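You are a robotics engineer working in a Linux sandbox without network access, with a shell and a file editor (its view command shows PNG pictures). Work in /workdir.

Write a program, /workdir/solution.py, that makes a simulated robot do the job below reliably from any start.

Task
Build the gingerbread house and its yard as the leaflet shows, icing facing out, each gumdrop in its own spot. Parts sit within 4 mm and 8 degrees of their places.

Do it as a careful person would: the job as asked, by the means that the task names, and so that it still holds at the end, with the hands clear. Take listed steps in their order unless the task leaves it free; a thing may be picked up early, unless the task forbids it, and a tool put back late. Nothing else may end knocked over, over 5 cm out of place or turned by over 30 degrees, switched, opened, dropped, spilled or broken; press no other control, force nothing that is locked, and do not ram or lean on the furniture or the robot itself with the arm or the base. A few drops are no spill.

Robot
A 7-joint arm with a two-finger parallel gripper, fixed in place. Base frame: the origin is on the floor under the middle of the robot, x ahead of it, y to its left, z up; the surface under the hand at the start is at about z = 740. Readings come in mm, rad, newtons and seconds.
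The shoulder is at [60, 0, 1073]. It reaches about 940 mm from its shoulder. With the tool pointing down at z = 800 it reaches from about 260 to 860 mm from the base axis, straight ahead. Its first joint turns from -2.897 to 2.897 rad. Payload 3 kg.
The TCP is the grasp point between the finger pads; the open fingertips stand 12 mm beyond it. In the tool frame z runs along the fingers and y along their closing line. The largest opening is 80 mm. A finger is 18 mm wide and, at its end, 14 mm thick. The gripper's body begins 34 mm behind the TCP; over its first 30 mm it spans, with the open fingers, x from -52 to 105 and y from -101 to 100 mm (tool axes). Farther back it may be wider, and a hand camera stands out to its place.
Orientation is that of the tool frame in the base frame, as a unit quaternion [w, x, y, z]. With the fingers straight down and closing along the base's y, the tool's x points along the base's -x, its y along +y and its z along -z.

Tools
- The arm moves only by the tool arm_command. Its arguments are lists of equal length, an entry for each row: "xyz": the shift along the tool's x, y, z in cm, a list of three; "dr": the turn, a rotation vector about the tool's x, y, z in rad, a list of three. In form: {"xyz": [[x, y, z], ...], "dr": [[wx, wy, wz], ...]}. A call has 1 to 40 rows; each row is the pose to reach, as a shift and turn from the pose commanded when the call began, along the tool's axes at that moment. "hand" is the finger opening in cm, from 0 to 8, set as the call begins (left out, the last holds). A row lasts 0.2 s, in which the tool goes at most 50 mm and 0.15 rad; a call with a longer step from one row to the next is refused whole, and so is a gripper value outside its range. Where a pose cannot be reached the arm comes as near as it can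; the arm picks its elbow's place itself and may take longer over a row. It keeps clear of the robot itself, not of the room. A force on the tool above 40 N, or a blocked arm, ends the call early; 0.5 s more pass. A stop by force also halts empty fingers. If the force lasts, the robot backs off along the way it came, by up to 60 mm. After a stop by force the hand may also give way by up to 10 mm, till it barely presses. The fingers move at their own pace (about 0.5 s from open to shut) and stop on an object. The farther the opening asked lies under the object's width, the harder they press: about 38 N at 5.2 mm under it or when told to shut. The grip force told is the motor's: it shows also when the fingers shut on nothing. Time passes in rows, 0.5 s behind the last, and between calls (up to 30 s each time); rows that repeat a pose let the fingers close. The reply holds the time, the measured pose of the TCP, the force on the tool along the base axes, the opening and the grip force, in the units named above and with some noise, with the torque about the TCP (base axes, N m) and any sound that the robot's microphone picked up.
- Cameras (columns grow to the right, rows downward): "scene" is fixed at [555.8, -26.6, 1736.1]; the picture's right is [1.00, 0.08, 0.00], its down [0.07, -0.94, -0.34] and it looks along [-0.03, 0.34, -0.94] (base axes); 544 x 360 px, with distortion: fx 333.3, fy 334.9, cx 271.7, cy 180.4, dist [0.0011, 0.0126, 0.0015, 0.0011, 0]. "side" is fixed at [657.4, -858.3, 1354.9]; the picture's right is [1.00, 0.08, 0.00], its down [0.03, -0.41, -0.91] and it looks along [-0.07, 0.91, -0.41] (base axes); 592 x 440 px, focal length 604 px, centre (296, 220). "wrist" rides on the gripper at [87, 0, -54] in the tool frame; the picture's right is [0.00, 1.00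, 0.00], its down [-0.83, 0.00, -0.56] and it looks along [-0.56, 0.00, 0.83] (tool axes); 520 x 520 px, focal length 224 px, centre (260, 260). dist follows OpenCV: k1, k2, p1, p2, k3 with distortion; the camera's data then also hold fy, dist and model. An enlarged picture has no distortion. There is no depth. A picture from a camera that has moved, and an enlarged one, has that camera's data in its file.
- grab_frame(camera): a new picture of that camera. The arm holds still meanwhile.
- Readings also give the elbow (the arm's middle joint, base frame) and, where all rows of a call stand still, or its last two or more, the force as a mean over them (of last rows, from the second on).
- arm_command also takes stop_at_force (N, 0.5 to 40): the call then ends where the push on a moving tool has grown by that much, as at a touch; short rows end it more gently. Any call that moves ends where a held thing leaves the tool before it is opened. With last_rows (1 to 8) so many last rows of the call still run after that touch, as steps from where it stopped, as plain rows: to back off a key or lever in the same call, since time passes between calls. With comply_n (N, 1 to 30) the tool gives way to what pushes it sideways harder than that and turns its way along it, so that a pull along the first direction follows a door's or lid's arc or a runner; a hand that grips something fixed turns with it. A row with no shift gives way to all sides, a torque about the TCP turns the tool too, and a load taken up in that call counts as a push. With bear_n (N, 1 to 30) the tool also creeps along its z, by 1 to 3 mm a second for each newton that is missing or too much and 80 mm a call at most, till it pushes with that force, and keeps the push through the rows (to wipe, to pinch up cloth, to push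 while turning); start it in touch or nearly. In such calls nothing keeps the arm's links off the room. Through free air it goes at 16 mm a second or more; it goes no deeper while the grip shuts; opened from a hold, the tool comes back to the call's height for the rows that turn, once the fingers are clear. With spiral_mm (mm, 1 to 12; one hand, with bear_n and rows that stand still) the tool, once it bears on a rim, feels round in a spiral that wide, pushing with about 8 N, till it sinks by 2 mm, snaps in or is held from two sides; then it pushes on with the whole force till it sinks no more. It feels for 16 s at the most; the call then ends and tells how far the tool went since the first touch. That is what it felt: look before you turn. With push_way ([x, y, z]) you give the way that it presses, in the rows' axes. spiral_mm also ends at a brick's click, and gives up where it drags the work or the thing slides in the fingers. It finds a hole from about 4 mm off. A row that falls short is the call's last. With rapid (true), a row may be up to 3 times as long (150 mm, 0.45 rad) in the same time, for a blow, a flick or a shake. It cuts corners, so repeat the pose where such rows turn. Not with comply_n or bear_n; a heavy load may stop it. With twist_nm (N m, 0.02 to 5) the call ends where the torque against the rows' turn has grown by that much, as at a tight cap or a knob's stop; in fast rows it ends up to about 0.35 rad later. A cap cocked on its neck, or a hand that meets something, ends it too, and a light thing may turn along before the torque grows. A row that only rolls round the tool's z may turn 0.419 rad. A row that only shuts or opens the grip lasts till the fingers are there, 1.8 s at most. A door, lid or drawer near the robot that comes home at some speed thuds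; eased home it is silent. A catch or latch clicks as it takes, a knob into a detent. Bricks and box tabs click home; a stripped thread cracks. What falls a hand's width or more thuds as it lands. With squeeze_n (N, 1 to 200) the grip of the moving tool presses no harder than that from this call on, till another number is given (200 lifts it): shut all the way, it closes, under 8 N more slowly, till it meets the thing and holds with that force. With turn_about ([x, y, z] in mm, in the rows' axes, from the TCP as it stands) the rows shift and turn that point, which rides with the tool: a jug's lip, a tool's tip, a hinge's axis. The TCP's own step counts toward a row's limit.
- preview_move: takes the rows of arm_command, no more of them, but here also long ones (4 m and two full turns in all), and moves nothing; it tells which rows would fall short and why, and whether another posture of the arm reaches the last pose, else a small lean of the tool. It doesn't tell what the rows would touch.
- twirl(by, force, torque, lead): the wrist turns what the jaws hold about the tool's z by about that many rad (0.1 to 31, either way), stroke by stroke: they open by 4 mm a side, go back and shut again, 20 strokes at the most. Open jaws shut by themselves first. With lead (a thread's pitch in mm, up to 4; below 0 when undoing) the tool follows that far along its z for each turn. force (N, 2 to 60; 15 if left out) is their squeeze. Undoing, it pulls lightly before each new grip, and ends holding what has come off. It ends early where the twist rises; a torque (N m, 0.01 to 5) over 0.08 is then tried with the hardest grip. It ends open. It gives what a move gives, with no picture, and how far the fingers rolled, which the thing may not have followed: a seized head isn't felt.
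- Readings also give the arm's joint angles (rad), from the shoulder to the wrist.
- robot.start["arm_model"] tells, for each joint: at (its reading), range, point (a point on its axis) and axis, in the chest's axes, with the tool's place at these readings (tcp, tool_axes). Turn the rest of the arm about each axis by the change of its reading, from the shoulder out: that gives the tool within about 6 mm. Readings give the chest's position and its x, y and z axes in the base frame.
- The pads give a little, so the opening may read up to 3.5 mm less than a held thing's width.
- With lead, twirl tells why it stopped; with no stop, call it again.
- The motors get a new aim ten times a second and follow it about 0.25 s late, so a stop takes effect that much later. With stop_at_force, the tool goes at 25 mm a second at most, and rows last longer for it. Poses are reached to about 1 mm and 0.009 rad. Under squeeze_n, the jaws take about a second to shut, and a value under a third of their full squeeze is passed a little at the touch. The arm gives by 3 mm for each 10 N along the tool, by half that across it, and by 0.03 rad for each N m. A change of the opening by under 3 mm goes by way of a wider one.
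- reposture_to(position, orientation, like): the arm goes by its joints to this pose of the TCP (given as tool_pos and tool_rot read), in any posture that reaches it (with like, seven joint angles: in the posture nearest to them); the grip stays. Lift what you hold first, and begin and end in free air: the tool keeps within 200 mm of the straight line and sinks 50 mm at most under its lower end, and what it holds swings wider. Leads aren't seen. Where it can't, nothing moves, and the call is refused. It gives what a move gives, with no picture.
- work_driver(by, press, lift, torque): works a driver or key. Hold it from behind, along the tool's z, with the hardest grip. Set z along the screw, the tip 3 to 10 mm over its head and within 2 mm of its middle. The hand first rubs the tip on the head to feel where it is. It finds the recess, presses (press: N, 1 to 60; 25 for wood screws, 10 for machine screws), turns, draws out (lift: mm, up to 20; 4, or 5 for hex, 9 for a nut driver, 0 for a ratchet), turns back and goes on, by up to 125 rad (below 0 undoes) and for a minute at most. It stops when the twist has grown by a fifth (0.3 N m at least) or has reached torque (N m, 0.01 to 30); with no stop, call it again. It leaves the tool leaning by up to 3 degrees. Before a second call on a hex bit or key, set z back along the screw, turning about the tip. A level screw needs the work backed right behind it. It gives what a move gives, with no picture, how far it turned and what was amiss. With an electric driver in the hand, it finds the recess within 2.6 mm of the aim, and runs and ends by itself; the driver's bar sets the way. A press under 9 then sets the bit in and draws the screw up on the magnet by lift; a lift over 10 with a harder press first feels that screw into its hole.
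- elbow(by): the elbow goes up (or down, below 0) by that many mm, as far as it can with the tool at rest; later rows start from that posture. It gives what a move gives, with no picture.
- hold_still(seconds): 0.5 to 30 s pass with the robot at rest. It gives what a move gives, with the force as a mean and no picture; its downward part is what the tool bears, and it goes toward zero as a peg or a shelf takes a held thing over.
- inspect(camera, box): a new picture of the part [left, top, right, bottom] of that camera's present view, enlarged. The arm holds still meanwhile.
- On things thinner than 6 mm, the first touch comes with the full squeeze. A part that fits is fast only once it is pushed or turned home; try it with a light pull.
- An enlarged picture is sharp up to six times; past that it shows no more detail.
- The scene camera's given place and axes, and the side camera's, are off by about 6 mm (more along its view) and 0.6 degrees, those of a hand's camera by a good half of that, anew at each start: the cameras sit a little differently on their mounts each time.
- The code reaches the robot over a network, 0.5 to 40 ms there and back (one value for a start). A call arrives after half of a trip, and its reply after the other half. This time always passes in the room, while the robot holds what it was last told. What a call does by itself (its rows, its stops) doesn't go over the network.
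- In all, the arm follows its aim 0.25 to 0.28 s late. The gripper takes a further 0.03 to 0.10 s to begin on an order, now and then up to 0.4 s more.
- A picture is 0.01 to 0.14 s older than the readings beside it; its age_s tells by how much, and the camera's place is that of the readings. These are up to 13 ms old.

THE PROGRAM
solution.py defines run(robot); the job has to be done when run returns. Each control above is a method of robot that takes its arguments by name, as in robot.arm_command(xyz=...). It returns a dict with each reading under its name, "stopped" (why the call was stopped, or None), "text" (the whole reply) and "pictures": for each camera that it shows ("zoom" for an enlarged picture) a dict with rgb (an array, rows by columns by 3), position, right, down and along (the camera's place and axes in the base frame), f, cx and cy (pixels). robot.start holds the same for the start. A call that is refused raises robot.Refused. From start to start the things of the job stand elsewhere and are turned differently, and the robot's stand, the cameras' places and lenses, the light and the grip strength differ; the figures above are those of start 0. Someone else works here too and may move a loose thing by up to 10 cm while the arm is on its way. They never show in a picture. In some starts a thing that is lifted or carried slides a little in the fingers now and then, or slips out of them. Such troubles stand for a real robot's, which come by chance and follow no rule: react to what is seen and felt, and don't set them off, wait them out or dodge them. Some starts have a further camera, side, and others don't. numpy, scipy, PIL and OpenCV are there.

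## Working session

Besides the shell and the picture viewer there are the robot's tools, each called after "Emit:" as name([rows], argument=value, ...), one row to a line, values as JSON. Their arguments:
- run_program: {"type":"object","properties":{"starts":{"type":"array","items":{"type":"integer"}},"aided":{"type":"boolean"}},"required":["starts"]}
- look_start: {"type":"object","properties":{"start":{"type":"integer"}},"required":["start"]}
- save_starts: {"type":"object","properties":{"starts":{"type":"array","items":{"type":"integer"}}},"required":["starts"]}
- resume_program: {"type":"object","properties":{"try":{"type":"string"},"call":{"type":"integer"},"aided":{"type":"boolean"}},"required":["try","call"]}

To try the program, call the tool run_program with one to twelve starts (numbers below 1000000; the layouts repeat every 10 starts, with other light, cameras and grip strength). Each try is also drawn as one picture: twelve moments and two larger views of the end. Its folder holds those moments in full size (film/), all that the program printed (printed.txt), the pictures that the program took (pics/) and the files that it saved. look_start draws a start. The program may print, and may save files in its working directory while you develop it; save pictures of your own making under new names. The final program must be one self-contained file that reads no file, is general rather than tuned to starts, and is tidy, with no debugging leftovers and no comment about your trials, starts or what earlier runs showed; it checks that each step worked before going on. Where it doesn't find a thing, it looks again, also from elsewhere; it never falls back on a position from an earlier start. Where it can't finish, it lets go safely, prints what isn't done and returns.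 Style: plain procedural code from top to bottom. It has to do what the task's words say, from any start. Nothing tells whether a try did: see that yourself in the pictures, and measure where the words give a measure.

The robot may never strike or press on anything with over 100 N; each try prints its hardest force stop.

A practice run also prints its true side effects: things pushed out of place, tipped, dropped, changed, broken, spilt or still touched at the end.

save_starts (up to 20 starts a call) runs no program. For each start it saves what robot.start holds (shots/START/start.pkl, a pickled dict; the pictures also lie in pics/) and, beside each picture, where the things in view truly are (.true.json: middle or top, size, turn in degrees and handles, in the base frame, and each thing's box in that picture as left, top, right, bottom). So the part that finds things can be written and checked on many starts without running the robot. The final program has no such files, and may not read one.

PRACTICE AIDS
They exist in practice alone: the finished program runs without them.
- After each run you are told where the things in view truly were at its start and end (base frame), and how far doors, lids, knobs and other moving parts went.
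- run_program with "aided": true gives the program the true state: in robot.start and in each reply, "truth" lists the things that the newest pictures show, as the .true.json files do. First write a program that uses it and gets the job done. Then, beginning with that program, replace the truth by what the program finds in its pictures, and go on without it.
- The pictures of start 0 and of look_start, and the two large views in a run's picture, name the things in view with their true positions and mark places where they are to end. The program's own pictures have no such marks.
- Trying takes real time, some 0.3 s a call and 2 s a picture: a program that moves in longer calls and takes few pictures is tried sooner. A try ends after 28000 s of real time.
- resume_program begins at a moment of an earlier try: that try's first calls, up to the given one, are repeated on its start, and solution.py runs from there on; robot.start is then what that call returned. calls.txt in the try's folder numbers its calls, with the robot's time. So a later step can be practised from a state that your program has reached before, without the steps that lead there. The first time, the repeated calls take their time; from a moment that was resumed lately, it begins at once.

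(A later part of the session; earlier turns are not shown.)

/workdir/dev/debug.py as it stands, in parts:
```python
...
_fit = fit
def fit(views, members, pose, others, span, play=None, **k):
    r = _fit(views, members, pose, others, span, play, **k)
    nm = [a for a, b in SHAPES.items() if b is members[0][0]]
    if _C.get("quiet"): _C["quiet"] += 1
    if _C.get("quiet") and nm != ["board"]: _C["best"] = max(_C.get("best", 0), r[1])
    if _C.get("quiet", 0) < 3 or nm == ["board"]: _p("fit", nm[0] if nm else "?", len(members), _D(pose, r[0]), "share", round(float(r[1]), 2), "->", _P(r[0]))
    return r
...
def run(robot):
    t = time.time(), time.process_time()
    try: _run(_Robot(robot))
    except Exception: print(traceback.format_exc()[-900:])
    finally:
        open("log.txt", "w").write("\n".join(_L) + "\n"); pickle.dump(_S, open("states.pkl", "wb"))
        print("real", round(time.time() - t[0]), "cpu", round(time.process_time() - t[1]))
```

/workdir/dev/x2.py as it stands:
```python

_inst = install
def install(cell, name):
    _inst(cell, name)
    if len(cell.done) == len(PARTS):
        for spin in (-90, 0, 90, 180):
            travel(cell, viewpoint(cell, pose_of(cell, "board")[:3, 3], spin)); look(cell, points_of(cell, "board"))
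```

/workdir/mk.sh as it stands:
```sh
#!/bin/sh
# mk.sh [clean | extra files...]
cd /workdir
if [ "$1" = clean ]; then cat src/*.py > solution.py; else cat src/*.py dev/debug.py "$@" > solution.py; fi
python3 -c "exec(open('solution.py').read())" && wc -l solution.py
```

Emit:
run_program(starts=[2,3,6,8,9,10,12,13,16,17,18,19], aided=true)

```text
start 2: the program ran to its end; ended at 66 s after 43 calls; force stops 0; side effects: gb gable1 is still touched; picture: runs/015_start2/film.png
truly, at the start (base frame, mm): snow board middle [589.0, 262.0, 748.0], turned -115.0 degrees; side wall cookie middle [375.0, 403.0, 778.0], turned -43.0 degrees; gable cookie middle [502.0, 537.0, 803.0], turned -43.0 degrees; roof cookie middle [438.0, 470.0, 786.0], turned -43.0 degrees; fence cookie middle [765.0, 100.0, 766.0], turned -34.0 degrees; peppermint stick middle [840.0, 122.0, 776.0], turned -34.0 degrees; side wall cookie middle [407.0, 437.0, 778.0], turned -43.0 degrees; gable cookie middle [533.0, 570.0, 803.0], turned -43.0 degrees; roof cookie middle [470.0, 504.0, 786.0], turned -43.0 degrees; fence cookie middle [840.0, 50.0, 766.0], turned -34.0 degrees; peppermint stick middle [881.0, 94.0, 776.0], turned -34.0 degrees; door cookie middle [794.0, 153.0, 773.0], turned -34.0 degrees; forked tree cookie middle [831.0, 200.0, 783.0], turned -34.0 degrees; pointed tree cookie middle [906.0, 150.0, 790.0], turned -34.0 degrees; candy chimney middle [657.0, -54.0, 760.0], turned 157.0 degrees; red gumdrop middle [647.0, 28.0, 751.0], turned 79.0 degrees
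truly, at the end (base frame, mm): snow board middle [589.0, 262.0, 748.0], turned -115.0 degrees; side wall cookie middle [375.0, 403.0, 778.0], turned -43.0 degrees; gable cookie middle [502.0, 537.0, 803.0], turned -43.0 degrees; roof cookie middle [438.0, 470.0, 786.0], turned -43.0 degrees; fence cookie middle [765.0, 100.0, 766.0], turned -34.0 degrees; peppermint stick middle [840.0, 122.0, 776.0], turned -34.0 degrees; side wall cookie middle [407.0, 437.0, 778.0], turned -43.0 degrees; gable cookie middle [532.0, 570.0, 863.0], turned -43.0 degrees; roof cookie middle [470.0, 503.0, 786.0], turned -43.0 degrees; fence cookie middle [840.0, 50.0, 766.0], turned -34.0 degrees; peppermint stick middle [881.0, 94.0, 776.0], turned -34.0 degrees; door cookie middle [794.0, 153.0, 773.0], turned -34.0 degrees; forked tree cookie middle [831.0, 200.0, 783.0], turned -34.0 degrees; pointed tree cookie middle [906.0, 150.0, 790.0], turned -34.0 degrees; candy chimney middle [657.0, -54.0, 760.0], turned 157.0 degrees; red gumdrop middle [647.0, 28.0, 751.0], turned 79.0 degrees
n install
    plan = place(cell, pick(cell, name))
  File "solution.py", line 1266, in g
    try: r = f(cell, *a, **k)
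             ~^^^^^^^^^^^^^^^
  File "solution.py", line 1134, in place
    name, suits = plan.name, look_at_held(cell, plan)[1]
                             ~~~~~~~~~~~~^^^^^^^^^^^^
  File "solution.py", line 1044, in look_at_held
    or measure_held(cell, plan.name, view))
       ~~~~~~~~~~~~^^^^^^^^^^^^^^^^^^^^^^^
  File "solution.py", line 1266, in g
    try: r = f(cell, *a, **k)
             ~^^^^^^^^^^^^^^^
  File "solution.py", line 1022, in measure_held
    best, merit = fit([view], members, cell.tool, others, freedoms(), freedoms(0.2, 0.3, 0.2, 0.2, 0.1, 0.3), (1, 0, 1))
                  ~~~^^^^^^^^^^^^^^^^^^^^^^^^^^^^^^^^^^^^^^^^^^^^^^^^^^^^^^^^^^^^^^^^^^^^^^^^^^^^^^^^^^^^^^^^^^^^^^^^^^^
TypeError: fit() takes from 5 to 6 positional arguments but 7 were given

real 40 cpu 4

start 3: the program ran to its end; ended at 67 s after 44 calls; force stops 0; side effects: gb gable1 is still touched; picture: runs/015_start3/film.png
truly, at the start (base frame, mm): snow board middle [535.0, 147.0, 748.0], turned -42.0 degrees; side wall cookie middle [274.0, 279.0, 778.0], turned -38.0 degrees; gable cookie middle [387.0, 424.0, 803.0], turned -38.0 degrees; roof cookie middle [330.0, 351.0, 786.0], turned -38.0 degrees; fence cookie middle [668.0, -9.0, 766.0], turned -44.0 degrees; peppermint stick middle [746.0, -2.0, 776.0], turned -44.0 degrees; side wall cookie middle [302.0, 315.0, 778.0], turned -38.0 degrees; gable cookie middle [415.0, 460.0, 803.0], turned -38.0 degrees; roof cookie middle [359.0, 387.0, 786.0], turned -38.0 degrees; fence cookie middle [732.0, -72.0, 766.0], turned -44.0 degrees; peppermint stick middle [781.0, -37.0, 776.0], turned -44.0 degrees; door cookie middle [707.0, 37.0, 773.0], turned -44.0 degrees; forked tree cookie middle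 [752.0, 76.0, 783.0], turned -44.0 degrees; pointed tree cookie middle [816.0, 13.0, 790.0], turned -44.0 degrees; candy chimney middle [865.0, -129.0, 760.0], turned -169.0 degrees; red gumdrop middle [522.0, -42.0, 751.0], turned -143.0 degrees
truly, at the end (base frame, mm): snow board middle [535.0, 147.0, 748.0], turned -42.0 degrees; side wall cookie middle [274.0, 279.0, 778.0], turned -38.0 degrees; gable cookie middle [387.0, 424.0, 803.0], turned -38.0 degrees; roof cookie middle [330.0, 351.0, 786.0], turned -38.0 degrees; fence cookie middle [668.0, -9.0, 766.0], turned -44.0 degrees; peppermint stick middle [746.0, -2.0, 776.0], turned -44.0 degrees; side wall cookie middle [302.0, 315.0, 778.0], turned -38.0 degrees; gable cookie middle [415.0, 460.0, 863.0], turned -38.0 degrees; roof cookie middle [359.0, 387.0, 786.0], turned -38.0 degrees; fence cookie middle [732.0, -72.0, 766.0], turned -44.0 degrees; peppermint stick middle [781.0, -37.0, 776.0], turned -44.0 degrees; door cookie middle [707.0, 37.0, 773.0], turned -44.0 degrees; forked tree cookie middle [752.0, 76.0, 783.0], turned -44.0 degrees; pointed tree cookie middle [816.0, 13.0, 790.0], turned -44.0 degrees; candy chimney middle [865.0, -129.0, 760.0], turned -169.0 degrees; red gumdrop middle [522.0, -42.0, 751.0], turned -143.0 degrees
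n install
    plan = place(cell, pick(cell, name))
  File "solution.py", line 1266, in g
    try: r = f(cell, *a, **k)
             ~^^^^^^^^^^^^^^^
  File "solution.py", line 1134, in place
    name, suits = plan.name, look_at_held(cell, plan)[1]
                             ~~~~~~~~~~~~^^^^^^^^^^^^
  File "solution.py", line 1044, in look_at_held
    or measure_held(cell, plan.name, view))
       ~~~~~~~~~~~~^^^^^^^^^^^^^^^^^^^^^^^
  File "solution.py", line 1266, in g
    try: r = f(cell, *a, **k)
             ~^^^^^^^^^^^^^^^
  File "solution.py", line 1022, in measure_held
    best, merit = fit([view], members, cell.tool, others, freedoms(), freedoms(0.2, 0.3, 0.2, 0.2, 0.1, 0.3), (1, 0, 1))
                  ~~~^^^^^^^^^^^^^^^^^^^^^^^^^^^^^^^^^^^^^^^^^^^^^^^^^^^^^^^^^^^^^^^^^^^^^^^^^^^^^^^^^^^^^^^^^^^^^^^^^^^
TypeError: fit() takes from 5 to 6 positional arguments but 7 were given

real 42 cpu 4

start 6: the program ran to its end; ended at 69 s after 42 calls; force stops 0; side effects: gb gable1 is still touched; picture: runs/015_start6/film.png
truly, at the start (base frame, mm): snow board middle [487.0, 212.0, 748.0], turned -136.0 degrees; side wall cookie middle [295.0, 354.0, 778.0], turned -52.0 degrees; gable cookie middle [440.0, 468.0, 803.0], turned -52.0 degrees; roof cookie middle [367.0, 411.0, 786.0], turned -52.0 degrees; fence cookie middle [620.0, 22.0, 766.0], turned -75.0 degrees; peppermint stick middle [691.0, -11.0, 776.0], turned -75.0 degrees; side wall cookie middle [331.0, 383.0, 778.0], turned -52.0 degrees; gable cookie middle [476.0, 496.0, 803.0], turned -52.0 degrees; roof cookie middle [404.0, 440.0, 786.0], turned -52.0 degrees; fence cookie middle [643.0, -65.0, 766.0], turned -75.0 degrees; peppermint stick middle [704.0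, -59.0, 776.0], turned -75.0 degrees; door cookie middle [677.0, 42.0, 773.0], turned -75.0 degrees; forked tree cookie middle [736.0, 53.0, 783.0], turned -75.0 degrees; pointed tree cookie middle [759.0, -34.0, 790.0], turned -75.0 degrees; candy chimney middle [481.0, 15.0, 760.0], turned -149.0 degrees; red gumdrop middle [888.0, 5.0, 751.0], turned 40.0 degrees
truly, at the end (base frame, mm): snow board middle [487.0, 212.0, 748.0], turned -136.0 degrees; side wall cookie middle [295.0, 354.0, 778.0], turned -52.0 degrees; gable cookie middle [440.0, 468.0, 803.0], turned -52.0 degrees; roof cookie middle [368.0, 411.0, 786.0], turned -52.0 degrees; fence cookie middle [620.0, 22.0, 766.0], turned -75.0 degrees; peppermint stick middle [691.0, -11.0, 776.0], turned -75.0 degrees; side wall cookie middle [331.0, 382.0, 778.0], turned -52.0 degrees; gable cookie middle [476.0, 496.0, 863.0], turned -52.0 degrees; roof cookie middle [404.0, 439.0, 786.0], turned -52.0 degrees; fence cookie middle [643.0, -65.0, 766.0], turned -75.0 degrees; peppermint stick middle [704.0, -59.0, 776.0], turned -75.0 degrees; door cookie middle [677.0, 42.0, 773.0], turned -75.0 degrees; forked tree cookie middle [736.0, 53.0, 783.0], turned -75.0 degrees; pointed tree cookie middle [759.0, -34.0, 790.0], turned -75.0 degrees; candy chimney middle [481.0, 15.0, 760.0], turned -149.0 degrees; red gumdrop middle [888.0, 5.0, 751.0], turned 40.0 degrees
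n install
    plan = place(cell, pick(cell, name))
  File "solution.py", line 1266, in g
    try: r = f(cell, *a, **k)
             ~^^^^^^^^^^^^^^^
  File "solution.py", line 1134, in place
    name, suits = plan.name, look_at_held(cell, plan)[1]
                             ~~~~~~~~~~~~^^^^^^^^^^^^
  File "solution.py", line 1044, in look_at_held
    or measure_held(cell, plan.name, view))
       ~~~~~~~~~~~~^^^^^^^^^^^^^^^^^^^^^^^
  File "solution.py", line 1266, in g
    try: r = f(cell, *a, **k)
             ~^^^^^^^^^^^^^^^
  File "solution.py", line 1022, in measure_held
    best, merit = fit([view], members, cell.tool, others, freedoms(), freedoms(0.2, 0.3, 0.2, 0.2, 0.1, 0.3), (1, 0, 1))
                  ~~~^^^^^^^^^^^^^^^^^^^^^^^^^^^^^^^^^^^^^^^^^^^^^^^^^^^^^^^^^^^^^^^^^^^^^^^^^^^^^^^^^^^^^^^^^^^^^^^^^^^
TypeError: fit() takes from 5 to 6 positional arguments but 7 were given

real 45 cpu 4

start 8: the program ran to its end; ended at 69 s after 47 calls; force stops 0; side effects: gb gable1 is still touched; picture: runs/015_start8/film.png
truly, at the start (base frame, mm): snow board middle [357.0, 573.0, 748.0], turned 93.0 degrees; side wall cookie middle [134.0, 334.0, 778.0], turned 3.0 degrees; gable cookie middle [125.0, 518.0, 803.0], turned 3.0 degrees; roof cookie middle [130.0, 426.0, 786.0], turned 3.0 degrees; fence cookie middle [544.0, 375.0, 766.0], turned -2.0 degrees; peppermint stick middle [596.0, 433.0, 776.0], turned -2.0 degrees; side wall cookie middle [132.0, 380.0, 778.0], turned 3.0 degrees; gable cookie middle [123.0, 564.0, 803.0], turned 3.0 degrees; roof cookie middle [127.0, 472.0, 786.0], turned 3.0 degrees; fence cookie middle [634.0, 371.0, 766.0], turned -2.0 degrees; peppermint stick middle [646.0, 431.0, 776.0],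 turned -2.0 degrees; door cookie middle [541.0, 435.0, 773.0], turned -2.0 degrees; forked tree cookie middle [549.0, 495.0, 783.0], turned -2.0 degrees; pointed tree cookie middle [639.0, 491.0, 790.0], turned -2.0 degrees; candy chimney middle [727.0, 392.0, 760.0], turned 27.0 degrees; red gumdrop middle [559.0, 577.0, 751.0], turned -12.0 degrees
truly, at the end (base frame, mm): snow board middle [357.0, 573.0, 748.0], turned 93.0 degrees; side wall cookie middle [134.0, 334.0, 778.0], turned 3.0 degrees; gable cookie middle [125.0, 518.0, 803.0], turned 3.0 degrees; roof cookie middle [130.0, 426.0, 786.0], turned 3.0 degrees; fence cookie middle [544.0, 375.0, 766.0], turned -2.0 degrees; peppermint stick middle [596.0, 433.0, 776.0], turned -2.0 degrees; side wall cookie middle [132.0, 380.0, 778.0], turned 3.0 degrees; gable cookie middle [122.0, 563.0, 864.0], turned 3.0 degrees; roof cookie middle [127.0, 472.0, 786.0], turned 3.0 degrees; fence cookie middle [634.0, 371.0, 766.0], turned -2.0 degrees; peppermint stick middle [646.0, 431.0, 776.0], turned -2.0 degrees; door cookie middle [541.0, 435.0, 773.0], turned -2.0 degrees; forked tree cookie middle [549.0, 495.0, 783.0], turned -2.0 degrees; pointed tree cookie middle [639.0, 491.0, 790.0], turned -2.0 degrees; candy chimney middle [727.0, 392.0, 760.0], turned 27.0 degrees; red gumdrop middle [559.0, 577.0, 751.0], turned -12.0 degrees
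n install
    plan = place(cell, pick(cell, name))
  File "solution.py", line 1266, in g
    try: r = f(cell, *a, **k)
             ~^^^^^^^^^^^^^^^
  File "solution.py", line 1134, in place
    name, suits = plan.name, look_at_held(cell, plan)[1]
                             ~~~~~~~~~~~~^^^^^^^^^^^^
  File "solution.py", line 1044, in look_at_held
    or measure_held(cell, plan.name, view))
       ~~~~~~~~~~~~^^^^^^^^^^^^^^^^^^^^^^^
  File "solution.py", line 1266, in g
    try: r = f(cell, *a, **k)
             ~^^^^^^^^^^^^^^^
  File "solution.py", line 1022, in measure_held
    best, merit = fit([view], members, cell.tool, others, freedoms(), freedoms(0.2, 0.3, 0.2, 0.2, 0.1, 0.3), (1, 0, 1))
                  ~~~^^^^^^^^^^^^^^^^^^^^^^^^^^^^^^^^^^^^^^^^^^^^^^^^^^^^^^^^^^^^^^^^^^^^^^^^^^^^^^^^^^^^^^^^^^^^^^^^^^^
TypeError: fit() takes from 5 to 6 positional arguments but 7 were given

real 43 cpu 4

start 9: the program ran to its end; ended at 69 s after 44 calls; force stops 0; side effects: gb gable1 is still touched; picture: runs/015_start9/film.png
truly, at the start (base frame, mm): snow board middle [528.0, 238.0, 748.0], turned 146.0 degrees; side wall cookie middle [301.0, 389.0, 778.0], turned -45.0 degrees; gable cookie middle [432.0, 518.0, 803.0], turned -45.0 degrees; roof cookie middle [367.0, 454.0, 786.0], turned -45.0 degrees; fence cookie middle [764.0, 62.0, 766.0], turned -21.0 degrees; peppermint stick middle [833.0, 100.0, 776.0], turned -21.0 degrees; side wall cookie middle [334.0, 421.0, 778.0], turned -45.0 degrees; gable cookie middle [465.0, 551.0, 803.0], turned -45.0 degrees; roof cookie middle [399.0, 486.0, 786.0], turned -45.0 degrees; fence cookie middle [848.0, 30.0, 766.0], turned -21.0 degrees; peppermint stick middle [879.0, 82.0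, 776.0], turned -21.0 degrees; door cookie middle [781.0, 120.0, 773.0], turned -21.0 degrees; forked tree cookie middle [808.0, 174.0, 783.0], turned -21.0 degrees; pointed tree cookie middle [892.0, 142.0, 790.0], turned -21.0 degrees; candy chimney middle [647.0, -58.0, 760.0], turned 39.0 degrees; red gumdrop middle [610.0, 13.0, 751.0], turned 51.0 degrees
truly, at the end (base frame, mm): snow board middle [528.0, 238.0, 748.0], turned 146.0 degrees; side wall cookie middle [301.0, 389.0, 778.0], turned -45.0 degrees; gable cookie middle [432.0, 518.0, 803.0], turned -45.0 degrees; roof cookie middle [367.0, 454.0, 786.0], turned -45.0 degrees; fence cookie middle [764.0, 62.0, 766.0], turned -21.0 degrees; peppermint stick middle [833.0, 100.0, 776.0], turned -21.0 degrees; side wall cookie middle [334.0, 421.0, 778.0], turned -45.0 degrees; gable cookie middle [465.0, 551.0, 864.0], turned -45.0 degrees; roof cookie middle [399.0, 486.0, 786.0], turned -45.0 degrees; fence cookie middle [848.0, 30.0, 766.0], turned -21.0 degrees; peppermint stick middle [879.0, 82.0, 776.0], turned -21.0 degrees; door cookie middle [781.0, 120.0, 773.0], turned -21.0 degrees; forked tree cookie middle [808.0, 174.0, 783.0], turned -21.0 degrees; pointed tree cookie middle [892.0, 142.0, 790.0], turned -21.0 degrees; candy chimney middle [647.0, -58.0, 760.0], turned 39.0 degrees; red gumdrop middle [610.0, 13.0, 751.0], turned 51.0 degrees
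n install
    plan = place(cell, pick(cell, name))
  File "solution.py", line 1266, in g
    try: r = f(cell, *a, **k)
             ~^^^^^^^^^^^^^^^
  File "solution.py", line 1134, in place
    name, suits = plan.name, look_at_held(cell, plan)[1]
                             ~~~~~~~~~~~~^^^^^^^^^^^^
  File "solution.py", line 1044, in look_at_held
    or measure_held(cell, plan.name, view))
       ~~~~~~~~~~~~^^^^^^^^^^^^^^^^^^^^^^^
  File "solution.py", line 1266, in g
    try: r = f(cell, *a, **k)
             ~^^^^^^^^^^^^^^^
  File "solution.py", line 1022, in measure_held
    best, merit = fit([view], members, cell.tool, others, freedoms(), freedoms(0.2, 0.3, 0.2, 0.2, 0.1, 0.3), (1, 0, 1))
                  ~~~^^^^^^^^^^^^^^^^^^^^^^^^^^^^^^^^^^^^^^^^^^^^^^^^^^^^^^^^^^^^^^^^^^^^^^^^^^^^^^^^^^^^^^^^^^^^^^^^^^^
TypeError: fit() takes from 5 to 6 positional arguments but 7 were given

real 45 cpu 4

start 10: the program ran to its end; ended at 67 s after 44 calls; force stops 0; side effects: gb gable1 is still touched; picture: runs/015_start10/film.png
truly, at the start (base frame, mm): snow board middle [526.0, 258.0, 748.0], turned -45.0 degrees; side wall cookie middle [306.0, 403.0, 778.0], turned -42.0 degrees; gable cookie middle [429.0, 540.0, 803.0], turned -42.0 degrees; roof cookie middle [367.0, 471.0, 786.0], turned -42.0 degrees; fence cookie middle [731.0, 181.0, 766.0], turned -50.0 degrees; peppermint stick middle [809.0, 181.0, 776.0], turned -50.0 degrees; side wall cookie middle [337.0, 437.0, 778.0], turned -42.0 degrees; gable cookie middle [460.0, 574.0, 803.0], turned -42.0 degrees; roof cookie middle [398.0, 506.0, 786.0], turned -42.0 degrees; fence cookie middle [788.0, 112.0, 766.0], turned -50.0 degrees; peppermint stick middle [841.0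, 143.0, 776.0], turned -50.0 degrees; door cookie middle [774.0, 224.0, 773.0], turned -50.0 degrees; forked tree cookie middle [823.0, 258.0, 783.0], turned -50.0 degrees; pointed tree cookie middle [881.0, 189.0, 790.0], turned -50.0 degrees; candy chimney middle [651.0, -42.0, 760.0], turned 79.0 degrees; red gumdrop middle [550.0, 46.0, 751.0], turned 13.0 degrees
truly, at the end (base frame, mm): snow board middle [526.0, 258.0, 748.0], turned -45.0 degrees; side wall cookie middle [306.0, 403.0, 778.0], turned -42.0 degrees; gable cookie middle [429.0, 539.0, 803.0], turned -42.0 degrees; roof cookie middle [368.0, 471.0, 786.0], turned -42.0 degrees; fence cookie middle [731.0, 181.0, 766.0], turned -50.0 degrees; peppermint stick middle [809.0, 181.0, 776.0], turned -50.0 degrees; side wall cookie middle [337.0, 437.0, 778.0], turned -42.0 degrees; gable cookie middle [460.0, 573.0, 862.0], turned -42.0 degrees; roof cookie middle [399.0, 505.0, 786.0], turned -42.0 degrees; fence cookie middle [788.0, 112.0, 766.0], turned -50.0 degrees; peppermint stick middle [841.0, 143.0, 776.0], turned -50.0 degrees; door cookie middle [774.0, 224.0, 773.0], turned -50.0 degrees; forked tree cookie middle [823.0, 258.0, 783.0], turned -50.0 degrees; pointed tree cookie middle [881.0, 189.0, 790.0], turned -50.0 degrees; candy chimney middle [651.0, -42.0, 760.0], turned 79.0 degrees; red gumdrop middle [550.0, 46.0, 751.0], turned 13.0 degrees
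n install
    plan = place(cell, pick(cell, name))
  File "solution.py", line 1266, in g
    try: r = f(cell, *a, **k)
             ~^^^^^^^^^^^^^^^
  File "solution.py", line 1134, in place
    name, suits = plan.name, look_at_held(cell, plan)[1]
                             ~~~~~~~~~~~~^^^^^^^^^^^^
  File "solution.py", line 1044, in look_at_held
    or measure_held(cell, plan.name, view))
       ~~~~~~~~~~~~^^^^^^^^^^^^^^^^^^^^^^^
  File "solution.py", line 1266, in g
    try: r = f(cell, *a, **k)
             ~^^^^^^^^^^^^^^^
  File "solution.py", line 1022, in measure_held
    best, merit = fit([view], members, cell.tool, others, freedoms(), freedoms(0.2, 0.3, 0.2, 0.2, 0.1, 0.3), (1, 0, 1))
                  ~~~^^^^^^^^^^^^^^^^^^^^^^^^^^^^^^^^^^^^^^^^^^^^^^^^^^^^^^^^^^^^^^^^^^^^^^^^^^^^^^^^^^^^^^^^^^^^^^^^^^^
TypeError: fit() takes from 5 to 6 positional arguments but 7 were given

real 44 cpu 4

start 12: the program ran to its end; ended at 65 s after 42 calls; force stops 0; side effects: gb gable1 is still touched; picture: runs/015_start12/film.png
truly, at the start (base frame, mm): snow board middle [589.0, 262.0, 748.0], turned -115.0 degrees; side wall cookie middle [375.0, 403.0, 778.0], turned -43.0 degrees; gable cookie middle [502.0, 537.0, 803.0], turned -43.0 degrees; roof cookie middle [438.0, 470.0, 786.0], turned -43.0 degrees; fence cookie middle [765.0, 100.0, 766.0], turned -34.0 degrees; peppermint stick middle [840.0, 122.0, 776.0], turned -34.0 degrees; side wall cookie middle [407.0, 437.0, 778.0], turned -43.0 degrees; gable cookie middle [533.0, 570.0, 803.0], turned -43.0 degrees; roof cookie middle [470.0, 504.0, 786.0], turned -43.0 degrees; fence cookie middle [840.0, 50.0, 766.0], turned -34.0 degrees; peppermint stick middle [881.0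, 94.0, 776.0], turned -34.0 degrees; door cookie middle [794.0, 153.0, 773.0], turned -34.0 degrees; forked tree cookie middle [831.0, 200.0, 783.0], turned -34.0 degrees; pointed tree cookie middle [906.0, 150.0, 790.0], turned -34.0 degrees; candy chimney middle [657.0, -54.0, 760.0], turned 157.0 degrees; red gumdrop middle [647.0, 28.0, 751.0], turned 79.0 degrees
truly, at the end (base frame, mm): snow board middle [589.0, 262.0, 748.0], turned -115.0 degrees; side wall cookie middle [375.0, 403.0, 778.0], turned -43.0 degrees; gable cookie middle [502.0, 537.0, 803.0], turned -43.0 degrees; roof cookie middle [438.0, 470.0, 786.0], turned -43.0 degrees; fence cookie middle [765.0, 100.0, 766.0], turned -34.0 degrees; peppermint stick middle [840.0, 122.0, 776.0], turned -34.0 degrees; side wall cookie middle [407.0, 437.0, 778.0], turned -43.0 degrees; gable cookie middle [533.0, 570.0, 865.0], turned -44.0 degrees; roof cookie middle [470.0, 504.0, 786.0], turned -43.0 degrees; fence cookie middle [840.0, 50.0, 766.0], turned -34.0 degrees; peppermint stick middle [881.0, 94.0, 776.0], turned -34.0 degrees; door cookie middle [794.0, 153.0, 773.0], turned -34.0 degrees; forked tree cookie middle [831.0, 200.0, 783.0], turned -34.0 degrees; pointed tree cookie middle [906.0, 150.0, 790.0], turned -34.0 degrees; candy chimney middle [657.0, -54.0, 760.0], turned 157.0 degrees; red gumdrop middle [647.0, 28.0, 751.0], turned 79.0 degrees
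n install
    plan = place(cell, pick(cell, name))
  File "solution.py", line 1266, in g
    try: r = f(cell, *a, **k)
             ~^^^^^^^^^^^^^^^
  File "solution.py", line 1134, in place
    name, suits = plan.name, look_at_held(cell, plan)[1]
                             ~~~~~~~~~~~~^^^^^^^^^^^^
  File "solution.py", line 1044, in look_at_held
    or measure_held(cell, plan.name, view))
       ~~~~~~~~~~~~^^^^^^^^^^^^^^^^^^^^^^^
  File "solution.py", line 1266, in g
    try: r = f(cell, *a, **k)
             ~^^^^^^^^^^^^^^^
  File "solution.py", line 1022, in measure_held
    best, merit = fit([view], members, cell.tool, others, freedoms(), freedoms(0.2, 0.3, 0.2, 0.2, 0.1, 0.3), (1, 0, 1))
                  ~~~^^^^^^^^^^^^^^^^^^^^^^^^^^^^^^^^^^^^^^^^^^^^^^^^^^^^^^^^^^^^^^^^^^^^^^^^^^^^^^^^^^^^^^^^^^^^^^^^^^^
TypeError: fit() takes from 5 to 6 positional arguments but 7 were given

real 41 cpu 4

start 13: the program ran to its end; ended at 68 s after 45 calls; force stops 0; side effects: gb gable1 is still touched; picture: runs/015_start13/film.png
truly, at the start (base frame, mm): snow board middle [535.0, 148.0, 748.0], turned -42.0 degrees; side wall cookie middle [274.0, 279.0, 778.0], turned -38.0 degrees; gable cookie middle [387.0, 424.0, 803.0], turned -38.0 degrees; roof cookie middle [330.0, 351.0, 786.0], turned -38.0 degrees; fence cookie middle [668.0, -9.0, 766.0], turned -44.0 degrees; peppermint stick middle [746.0, -2.0, 776.0], turned -44.0 degrees; side wall cookie middle [302.0, 315.0, 778.0], turned -38.0 degrees; gable cookie middle [415.0, 460.0, 803.0], turned -38.0 degrees; roof cookie middle [359.0, 388.0, 786.0], turned -38.0 degrees; fence cookie middle [732.0, -72.0, 766.0], turned -44.0 degrees; peppermint stick middle [781.0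, -37.0, 776.0], turned -44.0 degrees; door cookie middle [707.0, 37.0, 773.0], turned -44.0 degrees; forked tree cookie middle [752.0, 76.0, 783.0], turned -44.0 degrees; pointed tree cookie middle [816.0, 13.0, 790.0], turned -44.0 degrees; candy chimney middle [865.0, -129.0, 760.0], turned -169.0 degrees; red gumdrop middle [522.0, -42.0, 751.0], turned -143.0 degrees
truly, at the end (base frame, mm): snow board middle [535.0, 148.0, 748.0], turned -42.0 degrees; side wall cookie middle [274.0, 279.0, 778.0], turned -38.0 degrees; gable cookie middle [387.0, 424.0, 803.0], turned -38.0 degrees; roof cookie middle [330.0, 351.0, 786.0], turned -38.0 degrees; fence cookie middle [668.0, -9.0, 766.0], turned -44.0 degrees; peppermint stick middle [746.0, -2.0, 776.0], turned -44.0 degrees; side wall cookie middle [302.0, 315.0, 778.0], turned -38.0 degrees; gable cookie middle [416.0, 460.0, 864.0], turned -38.0 degrees; roof cookie middle [359.0, 388.0, 786.0], turned -38.0 degrees; fence cookie middle [732.0, -72.0, 766.0], turned -44.0 degrees; peppermint stick middle [781.0, -37.0, 776.0], turned -44.0 degrees; door cookie middle [707.0, 37.0, 773.0], turned -44.0 degrees; forked tree cookie middle [752.0, 76.0, 783.0], turned -44.0 degrees; pointed tree cookie middle [816.0, 13.0, 790.0], turned -44.0 degrees; candy chimney middle [865.0, -129.0, 760.0], turned -169.0 degrees; red gumdrop middle [522.0, -42.0, 751.0], turned -143.0 degrees
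n install
    plan = place(cell, pick(cell, name))
  File "solution.py", line 1266, in g
    try: r = f(cell, *a, **k)
             ~^^^^^^^^^^^^^^^
  File "solution.py", line 1134, in place
    name, suits = plan.name, look_at_held(cell, plan)[1]
                             ~~~~~~~~~~~~^^^^^^^^^^^^
  File "solution.py", line 1044, in look_at_held
    or measure_held(cell, plan.name, view))
       ~~~~~~~~~~~~^^^^^^^^^^^^^^^^^^^^^^^
  File "solution.py", line 1266, in g
    try: r = f(cell, *a, **k)
             ~^^^^^^^^^^^^^^^
  File "solution.py", line 1022, in measure_held
    best, merit = fit([view], members, cell.tool, others, freedoms(), freedoms(0.2, 0.3, 0.2, 0.2, 0.1, 0.3), (1, 0, 1))
                  ~~~^^^^^^^^^^^^^^^^^^^^^^^^^^^^^^^^^^^^^^^^^^^^^^^^^^^^^^^^^^^^^^^^^^^^^^^^^^^^^^^^^^^^^^^^^^^^^^^^^^^
TypeError: fit() takes from 5 to 6 positional arguments but 7 were given

real 46 cpu 4

start 16: the program ran to its end; ended at 74 s after 45 calls; force stops 0; side effects: gb gable1 is still touched; picture: runs/015_start16/film.png
truly, at the start (base frame, mm): snow board middle [487.0, 212.0, 748.0], turned -136.0 degrees; side wall cookie middle [295.0, 354.0, 778.0], turned -52.0 degrees; gable cookie middle [440.0, 468.0, 803.0], turned -52.0 degrees; roof cookie middle [368.0, 411.0, 786.0], turned -52.0 degrees; fence cookie middle [620.0, 22.0, 766.0], turned -75.0 degrees; peppermint stick middle [691.0, -11.0, 776.0], turned -75.0 degrees; side wall cookie middle [331.0, 383.0, 778.0], turned -52.0 degrees; gable cookie middle [476.0, 496.0, 803.0], turned -52.0 degrees; roof cookie middle [404.0, 439.0, 786.0], turned -52.0 degrees; fence cookie middle [643.0, -65.0, 766.0], turned -75.0 degrees; peppermint stick middle [704.0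, -59.0, 776.0], turned -75.0 degrees; door cookie middle [677.0, 42.0, 773.0], turned -75.0 degrees; forked tree cookie middle [736.0, 53.0, 783.0], turned -75.0 degrees; pointed tree cookie middle [759.0, -34.0, 790.0], turned -75.0 degrees; candy chimney middle [481.0, 15.0, 760.0], turned -149.0 degrees; red gumdrop middle [888.0, 5.0, 751.0], turned 40.0 degrees
truly, at the end (base frame, mm): snow board middle [487.0, 212.0, 748.0], turned -136.0 degrees; side wall cookie middle [295.0, 354.0, 778.0], turned -52.0 degrees; gable cookie middle [440.0, 468.0, 803.0], turned -52.0 degrees; roof cookie middle [368.0, 411.0, 786.0], turned -52.0 degrees; fence cookie middle [620.0, 22.0, 766.0], turned -75.0 degrees; peppermint stick middle [691.0, -11.0, 776.0], turned -75.0 degrees; side wall cookie middle [331.0, 383.0, 778.0], turned -52.0 degrees; gable cookie middle [475.0, 496.0, 864.0], turned -52.0 degrees; roof cookie middle [404.0, 439.0, 786.0], turned -52.0 degrees; fence cookie middle [643.0, -65.0, 766.0], turned -75.0 degrees; peppermint stick middle [704.0, -59.0, 776.0], turned -75.0 degrees; door cookie middle [677.0, 42.0, 773.0], turned -75.0 degrees; forked tree cookie middle [736.0, 53.0, 783.0], turned -75.0 degrees; pointed tree cookie middle [759.0, -34.0, 790.0], turned -75.0 degrees; candy chimney middle [481.0, 15.0, 760.0], turned -149.0 degrees; red gumdrop middle [888.0, 5.0, 751.0], turned 40.0 degrees
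n install
    plan = place(cell, pick(cell, name))
  File "solution.py", line 1266, in g
    try: r = f(cell, *a, **k)
             ~^^^^^^^^^^^^^^^
  File "solution.py", line 1134, in place
    name, suits = plan.name, look_at_held(cell, plan)[1]
                             ~~~~~~~~~~~~^^^^^^^^^^^^
  File "solution.py", line 1044, in look_at_held
    or measure_held(cell, plan.name, view))
       ~~~~~~~~~~~~^^^^^^^^^^^^^^^^^^^^^^^
  File "solution.py", line 1266, in g
    try: r = f(cell, *a, **k)
             ~^^^^^^^^^^^^^^^
  File "solution.py", line 1022, in measure_held
    best, merit = fit([view], members, cell.tool, others, freedoms(), freedoms(0.2, 0.3, 0.2, 0.2, 0.1, 0.3), (1, 0, 1))
                  ~~~^^^^^^^^^^^^^^^^^^^^^^^^^^^^^^^^^^^^^^^^^^^^^^^^^^^^^^^^^^^^^^^^^^^^^^^^^^^^^^^^^^^^^^^^^^^^^^^^^^^
TypeError: fit() takes from 5 to 6 positional arguments but 7 were given

real 47 cpu 4

start 17: the program ran to its end; ended at 71 s after 46 calls; force stops 0; side effects: gb gable1 is still touched; picture: runs/015_start17/film.png
truly, at the start (base frame, mm): snow board middle [243.0, 562.0, 748.0], turned 2.0 degrees; side wall cookie middle [-24.0, 403.0, 778.0], turned -5.0 degrees; gable cookie middle [-8.0, 587.0, 803.0], turned -5.0 degrees; roof cookie middle [-16.0, 495.0, 786.0], turned -5.0 degrees; fence cookie middle [499.0, 501.0, 766.0], turned 7.0 degrees; peppermint stick middle [541.0, 567.0, 776.0], turned 7.0 degrees; side wall cookie middle [-20.0, 449.0, 778.0], turned -5.0 degrees; gable cookie middle [-4.0, 633.0, 803.0], turned -5.0 degrees; roof cookie middle [-12.0, 541.0, 786.0], turned -5.0 degrees; fence cookie middle [588.0, 512.0, 766.0], turned 7.0 degrees; peppermint stick middle [590.0, 573.0, 776.0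], turned 7.0 degrees; door cookie middle [486.0, 560.0, 773.0], turned 7.0 degrees; forked tree cookie middle [484.0, 620.0, 783.0], turned 7.0 degrees; pointed tree cookie middle [573.0, 631.0, 790.0], turned 7.0 degrees; candy chimney middle [323.0, 394.0, 760.0], turned 89.0 degrees; red gumdrop middle [568.0, 431.0, 751.0], turned -87.0 degrees
truly, at the end (base frame, mm): snow board middle [243.0, 562.0, 748.0], turned 2.0 degrees; side wall cookie middle [-24.0, 403.0, 778.0], turned -5.0 degrees; gable cookie middle [-8.0, 587.0, 803.0], turned -5.0 degrees; roof cookie middle [-16.0, 495.0, 786.0], turned -5.0 degrees; fence cookie middle [499.0, 501.0, 766.0], turned 7.0 degrees; peppermint stick middle [541.0, 567.0, 776.0], turned 7.0 degrees; side wall cookie middle [-20.0, 449.0, 778.0], turned -5.0 degrees; gable cookie middle [-4.0, 634.0, 864.0], turned -5.0 degrees; roof cookie middle [-12.0, 541.0, 786.0], turned -5.0 degrees; fence cookie middle [588.0, 512.0, 766.0], turned 7.0 degrees; peppermint stick middle [590.0, 573.0, 776.0], turned 7.0 degrees; door cookie middle [486.0, 560.0, 773.0], turned 7.0 degrees; forked tree cookie middle [484.0, 620.0, 783.0], turned 7.0 degrees; pointed tree cookie middle [573.0, 631.0, 790.0], turned 7.0 degrees; candy chimney middle [323.0, 394.0, 760.0], turned 89.0 degrees; red gumdrop middle [568.0, 431.0, 751.0], turned -87.0 degrees
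n install
    plan = place(cell, pick(cell, name))
  File "solution.py", line 1266, in g
    try: r = f(cell, *a, **k)
             ~^^^^^^^^^^^^^^^
  File "solution.py", line 1134, in place
    name, suits = plan.name, look_at_held(cell, plan)[1]
                             ~~~~~~~~~~~~^^^^^^^^^^^^
  File "solution.py", line 1044, in look_at_held
    or measure_held(cell, plan.name, view))
       ~~~~~~~~~~~~^^^^^^^^^^^^^^^^^^^^^^^
  File "solution.py", line 1266, in g
    try: r = f(cell, *a, **k)
             ~^^^^^^^^^^^^^^^
  File "solution.py", line 1022, in measure_held
    best, merit = fit([view], members, cell.tool, others, freedoms(), freedoms(0.2, 0.3, 0.2, 0.2, 0.1, 0.3), (1, 0, 1))
                  ~~~^^^^^^^^^^^^^^^^^^^^^^^^^^^^^^^^^^^^^^^^^^^^^^^^^^^^^^^^^^^^^^^^^^^^^^^^^^^^^^^^^^^^^^^^^^^^^^^^^^^
TypeError: fit() takes from 5 to 6 positional arguments but 7 were given

real 46 cpu 4

start 18: the program ran to its end; ended at 77 s after 49 calls; force stops 0; side effects: gb gable1 is still touched; picture: runs/015_start18/film.png
truly, at the start (base frame, mm): snow board middle [357.0, 573.0, 748.0], turned 93.0 degrees; side wall cookie middle [134.0, 334.0, 778.0], turned 3.0 degrees; gable cookie middle [125.0, 518.0, 803.0], turned 3.0 degrees; roof cookie middle [130.0, 426.0, 786.0], turned 3.0 degrees; fence cookie middle [544.0, 375.0, 766.0], turned -2.0 degrees; peppermint stick middle [596.0, 433.0, 776.0], turned -2.0 degrees; side wall cookie middle [132.0, 380.0, 778.0], turned 3.0 degrees; gable cookie middle [123.0, 564.0, 803.0], turned 3.0 degrees; roof cookie middle [127.0, 472.0, 786.0], turned 3.0 degrees; fence cookie middle [634.0, 372.0, 766.0], turned -2.0 degrees; peppermint stick middle [646.0, 431.0, 776.0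], turned -2.0 degrees; door cookie middle [541.0, 435.0, 773.0], turned -2.0 degrees; forked tree cookie middle [549.0, 495.0, 783.0], turned -2.0 degrees; pointed tree cookie middle [639.0, 491.0, 790.0], turned -2.0 degrees; candy chimney middle [727.0, 392.0, 760.0], turned 27.0 degrees; red gumdrop middle [559.0, 578.0, 751.0], turned -12.0 degrees
truly, at the end (base frame, mm): snow board middle [357.0, 573.0, 748.0], turned 93.0 degrees; side wall cookie middle [134.0, 334.0, 778.0], turned 3.0 degrees; gable cookie middle [125.0, 518.0, 803.0], turned 3.0 degrees; roof cookie middle [130.0, 426.0, 786.0], turned 3.0 degrees; fence cookie middle [544.0, 375.0, 766.0], turned -2.0 degrees; peppermint stick middle [596.0, 433.0, 776.0], turned -2.0 degrees; side wall cookie middle [132.0, 380.0, 778.0], turned 3.0 degrees; gable cookie middle [121.0, 564.0, 863.0], turned 3.0 degrees; roof cookie middle [127.0, 472.0, 786.0], turned 3.0 degrees; fence cookie middle [634.0, 372.0, 766.0], turned -2.0 degrees; peppermint stick middle [646.0, 431.0, 776.0], turned -2.0 degrees; door cookie middle [541.0, 435.0, 773.0], turned -2.0 degrees; forked tree cookie middle [549.0, 495.0, 783.0], turned -2.0 degrees; pointed tree cookie middle [639.0, 491.0, 790.0], turned -2.0 degrees; candy chimney middle [727.0, 392.0, 760.0], turned 27.0 degrees; red gumdrop middle [559.0, 578.0, 751.0], turned -12.0 degrees
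n install
    plan = place(cell, pick(cell, name))
  File "solution.py", line 1266, in g
    try: r = f(cell, *a, **k)
             ~^^^^^^^^^^^^^^^
  File "solution.py", line 1134, in place
    name, suits = plan.name, look_at_held(cell, plan)[1]
                             ~~~~~~~~~~~~^^^^^^^^^^^^
  File "solution.py", line 1044, in look_at_held
    or measure_held(cell, plan.name, view))
       ~~~~~~~~~~~~^^^^^^^^^^^^^^^^^^^^^^^
  File "solution.py", line 1266, in g
    try: r = f(cell, *a, **k)
             ~^^^^^^^^^^^^^^^
  File "solution.py", line 1022, in measure_held
    best, merit = fit([view], members, cell.tool, others, freedoms(), freedoms(0.2, 0.3, 0.2, 0.2, 0.1, 0.3), (1, 0, 1))
                  ~~~^^^^^^^^^^^^^^^^^^^^^^^^^^^^^^^^^^^^^^^^^^^^^^^^^^^^^^^^^^^^^^^^^^^^^^^^^^^^^^^^^^^^^^^^^^^^^^^^^^^
TypeError: fit() takes from 5 to 6 positional arguments but 7 were given

real 50 cpu 5

start 19: the program ran to its end; ended at 69 s after 45 calls; force stops 0; side effects: gb gable1 is still touched; picture: runs/015_start19/film.png
truly, at the start (base frame, mm): snow board middle [528.0, 238.0, 748.0], turned 146.0 degrees; side wall cookie middle [301.0, 389.0, 778.0], turned -45.0 degrees; gable cookie middle [432.0, 518.0, 803.0], turned -45.0 degrees; roof cookie middle [367.0, 454.0, 786.0], turned -45.0 degrees; fence cookie middle [764.0, 62.0, 766.0], turned -21.0 degrees; peppermint stick middle [833.0, 100.0, 776.0], turned -21.0 degrees; side wall cookie middle [334.0, 421.0, 778.0], turned -45.0 degrees; gable cookie middle [465.0, 551.0, 803.0], turned -45.0 degrees; roof cookie middle [399.0, 486.0, 786.0], turned -45.0 degrees; fence cookie middle [848.0, 30.0, 766.0], turned -21.0 degrees; peppermint stick middle [879.0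, 82.0, 776.0], turned -21.0 degrees; door cookie middle [781.0, 120.0, 773.0], turned -21.0 degrees; forked tree cookie middle [808.0, 174.0, 783.0], turned -21.0 degrees; pointed tree cookie middle [892.0, 142.0, 790.0], turned -21.0 degrees; candy chimney middle [647.0, -58.0, 760.0], turned 39.0 degrees; red gumdrop middle [610.0, 13.0, 751.0], turned 51.0 degrees
truly, at the end (base frame, mm): snow board middle [528.0, 238.0, 748.0], turned 146.0 degrees; side wall cookie middle [301.0, 389.0, 778.0], turned -45.0 degrees; gable cookie middle [432.0, 519.0, 803.0], turned -45.0 degrees; roof cookie middle [367.0, 454.0, 786.0], turned -45.0 degrees; fence cookie middle [764.0, 62.0, 766.0], turned -21.0 degrees; peppermint stick middle [833.0, 100.0, 776.0], turned -21.0 degrees; side wall cookie middle [334.0, 421.0, 778.0], turned -45.0 degrees; gable cookie middle [464.0, 550.0, 863.0], turned -45.0 degrees; roof cookie middle [399.0, 486.0, 786.0], turned -45.0 degrees; fence cookie middle [848.0, 30.0, 766.0], turned -21.0 degrees; peppermint stick middle [879.0, 82.0, 776.0], turned -21.0 degrees; door cookie middle [781.0, 120.0, 773.0], turned -21.0 degrees; forked tree cookie middle [808.0, 174.0, 783.0], turned -21.0 degrees; pointed tree cookie middle [892.0, 142.0, 790.0], turned -21.0 degrees; candy chimney middle [647.0, -58.0, 760.0], turned 39.0 degrees; red gumdrop middle [610.0, 13.0, 751.0], turned 51.0 degrees
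n install
    plan = place(cell, pick(cell, name))
  File "solution.py", line 1266, in g
    try: r = f(cell, *a, **k)
             ~^^^^^^^^^^^^^^^
  File "solution.py", line 1134, in place
    name, suits = plan.name, look_at_held(cell, plan)[1]
                             ~~~~~~~~~~~~^^^^^^^^^^^^
  File "solution.py", line 1044, in look_at_held
    or measure_held(cell, plan.name, view))
       ~~~~~~~~~~~~^^^^^^^^^^^^^^^^^^^^^^^
  File "solution.py", line 1266, in g
    try: r = f(cell, *a, **k)
             ~^^^^^^^^^^^^^^^
  File "solution.py", line 1022, in measure_held
    best, merit = fit([view], members, cell.tool, others, freedoms(), freedoms(0.2, 0.3, 0.2, 0.2, 0.1, 0.3), (1, 0, 1))
                  ~~~^^^^^^^^^^^^^^^^^^^^^^^^^^^^^^^^^^^^^^^^^^^^^^^^^^^^^^^^^^^^^^^^^^^^^^^^^^^^^^^^^^^^^^^^^^^^^^^^^^^
TypeError: fit() takes from 5 to 6 positional arguments but 7 were given

real 46 cpu 4
```

```bash
cd /workdir && sed -i 's/def fit(views, members, pose, others, span, play=None, \*\*k):/def fit(views, members, pose, others, span, *a, **k):/; s/r = _fit(views, members, pose, others, span, play, \*\*k)/r = _fit(views, members, pose, others, span, *a, **k)/; s/traceback.format_exc()\[-900:\]/traceback.format_exc()[-350:]/' dev/debug.py && ./mk.sh dev/x2.py && rm -rf runs/015_*
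```

```text
1303 solution.py
```

Emit:
run_program(starts=[8,3], aided=true)

```text
start 8: the program ran to its end; ended at 840 s after 535 calls; force stops 0; side effects: none; picture: runs/016_start8/film.png
truly, at the start (base frame, mm): snow board middle [357.0, 573.0, 748.0], turned 93.0 degrees; side wall cookie middle [134.0, 334.0, 778.0], turned 3.0 degrees; gable cookie middle [125.0, 518.0, 803.0], turned 3.0 degrees; roof cookie middle [130.0, 426.0, 786.0], turned 3.0 degrees; fence cookie middle [544.0, 375.0, 766.0], turned -2.0 degrees; peppermint stick middle [596.0, 433.0, 776.0], turned -2.0 degrees; side wall cookie middle [132.0, 380.0, 778.0], turned 3.0 degrees; gable cookie middle [123.0, 564.0, 803.0], turned 3.0 degrees; roof cookie middle [127.0, 472.0, 786.0], turned 3.0 degrees; fence cookie middle [634.0, 371.0, 766.0], turned -2.0 degrees; peppermint stick middle [646.0, 431.0, 776.0], turned -2.0 degrees; door cookie middle [541.0, 435.0, 773.0], turned -2.0 degrees; forked tree cookie middle [549.0, 495.0, 783.0], turned -2.0 degrees; pointed tree cookie middle [639.0, 491.0, 790.0], turned -2.0 degrees; candy chimney middle [727.0, 392.0, 760.0], turned 27.0 degrees; red gumdrop middle [559.0, 577.0, 751.0], turned -12.0 degrees
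truly, at the end (base frame, mm): snow board middle [357.0, 573.0, 748.0], turned 93.0 degrees; side wall cookie middle [326.0, 496.0, 778.0], turned 3.0 degrees; gable cookie middle [369.0, 543.0, 803.0], turned 93.0 degrees; roof cookie middle [324.0, 509.0, 833.0], turned -178.0 degrees; fence cookie middle [447.0, 492.0, 766.0], turned 93.0 degrees; peppermint stick middle [407.0, 514.0, 776.0], turned 33.0 degrees; side wall cookie middle [322.0, 586.0, 778.0], turned -177.0 degrees; gable cookie middle [278.0, 539.0, 803.0], turned -87.0 degrees; roof cookie middle [322.0, 573.0, 833.0], turned 2.0 degrees; fence cookie middle [442.0, 601.0, 766.0], turned 93.0 degrees; peppermint stick middle [404.0, 576.0, 776.0], turned 62.0 degrees; door cookie middle [379.0, 544.0, 773.0], turned 93.0 degrees; forked tree cookie middle [354.0, 661.0, 783.0], turned 93.0 degrees; pointed tree cookie middle [354.0, 661.0, 800.0], turned -177.0 degrees; candy chimney middle [324.0, 541.0, 877.0], turned 92.0 degrees; red gumdrop middle [410.0, 457.0, 761.0], turned -159.0 degrees
real 693 cpu 102

start 3: the program ran to its end; ended at 865 s after 547 calls; force stops 0; side effects: none; picture: runs/016_start3/film.png
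truly, at the start (base frame, mm): snow board middle [535.0, 147.0, 748.0], turned -42.0 degrees; side wall cookie middle [274.0, 279.0, 778.0], turned -38.0 degrees; gable cookie middle [387.0, 424.0, 803.0], turned -38.0 degrees; roof cookie middle [330.0, 351.0, 786.0], turned -38.0 degrees; fence cookie middle [668.0, -9.0, 766.0], turned -44.0 degrees; peppermint stick middle [746.0, -2.0, 776.0], turned -44.0 degrees; side wall cookie middle [302.0, 315.0, 778.0], turned -38.0 degrees; gable cookie middle [415.0, 460.0, 803.0], turned -38.0 degrees; roof cookie middle [359.0, 387.0, 786.0], turned -38.0 degrees; fence cookie middle [732.0, -72.0, 766.0], turned -44.0 degrees; peppermint stick middle [781.0, -37.0, 776.0], turned -44.0 degrees; door cookie middle [707.0, 37.0, 773.0], turned -44.0 degrees; forked tree cookie middle [752.0, 76.0, 783.0], turned -44.0 degrees; pointed tree cookie middle [816.0, 13.0, 790.0], turned -44.0 degrees; candy chimney middle [865.0, -129.0, 760.0], turned -169.0 degrees; red gumdrop middle [522.0, -42.0, 751.0], turned -143.0 degrees
truly, at the end (base frame, mm): snow board middle [535.0, 147.0, 748.0], turned -42.0 degrees; side wall cookie middle [504.0, 223.0, 778.0], turned -133.0 degrees; gable cookie middle [506.0, 160.0, 803.0], turned -42.0 degrees; roof cookie middle [513.0, 215.0, 833.0], turned 48.0 degrees; fence cookie middle [414.0, 141.0, 766.0], turned -42.0 degrees; peppermint stick middle [459.0, 154.0, 776.0], turned 18.0 degrees; side wall cookie middle [570.0, 164.0, 778.0], turned 47.0 degrees; gable cookie middle [567.0, 227.0, 803.0], turned 138.0 degrees; roof cookie middle [560.0, 172.0, 833.0], turned -132.0 degrees; fence cookie middle [496.0, 67.0, 766.0], turned -42.0 degrees; peppermint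 stick middle [504.0, 112.0, 776.0], turned 18.0 degrees; door cookie middle [499.0, 153.0, 773.0], turned -43.0 degrees; forked tree cookie middle [600.0, 88.0, 783.0], turned -42.0 degrees; pointed tree cookie middle [600.0, 88.0, 800.0], turned 49.0 degrees; candy chimney middle [537.0, 194.0, 877.0], turned -42.0 degrees; red gumdrop middle [416.0, 190.0, 761.0], turned -96.0 degrees
real 684 cpu 81
```

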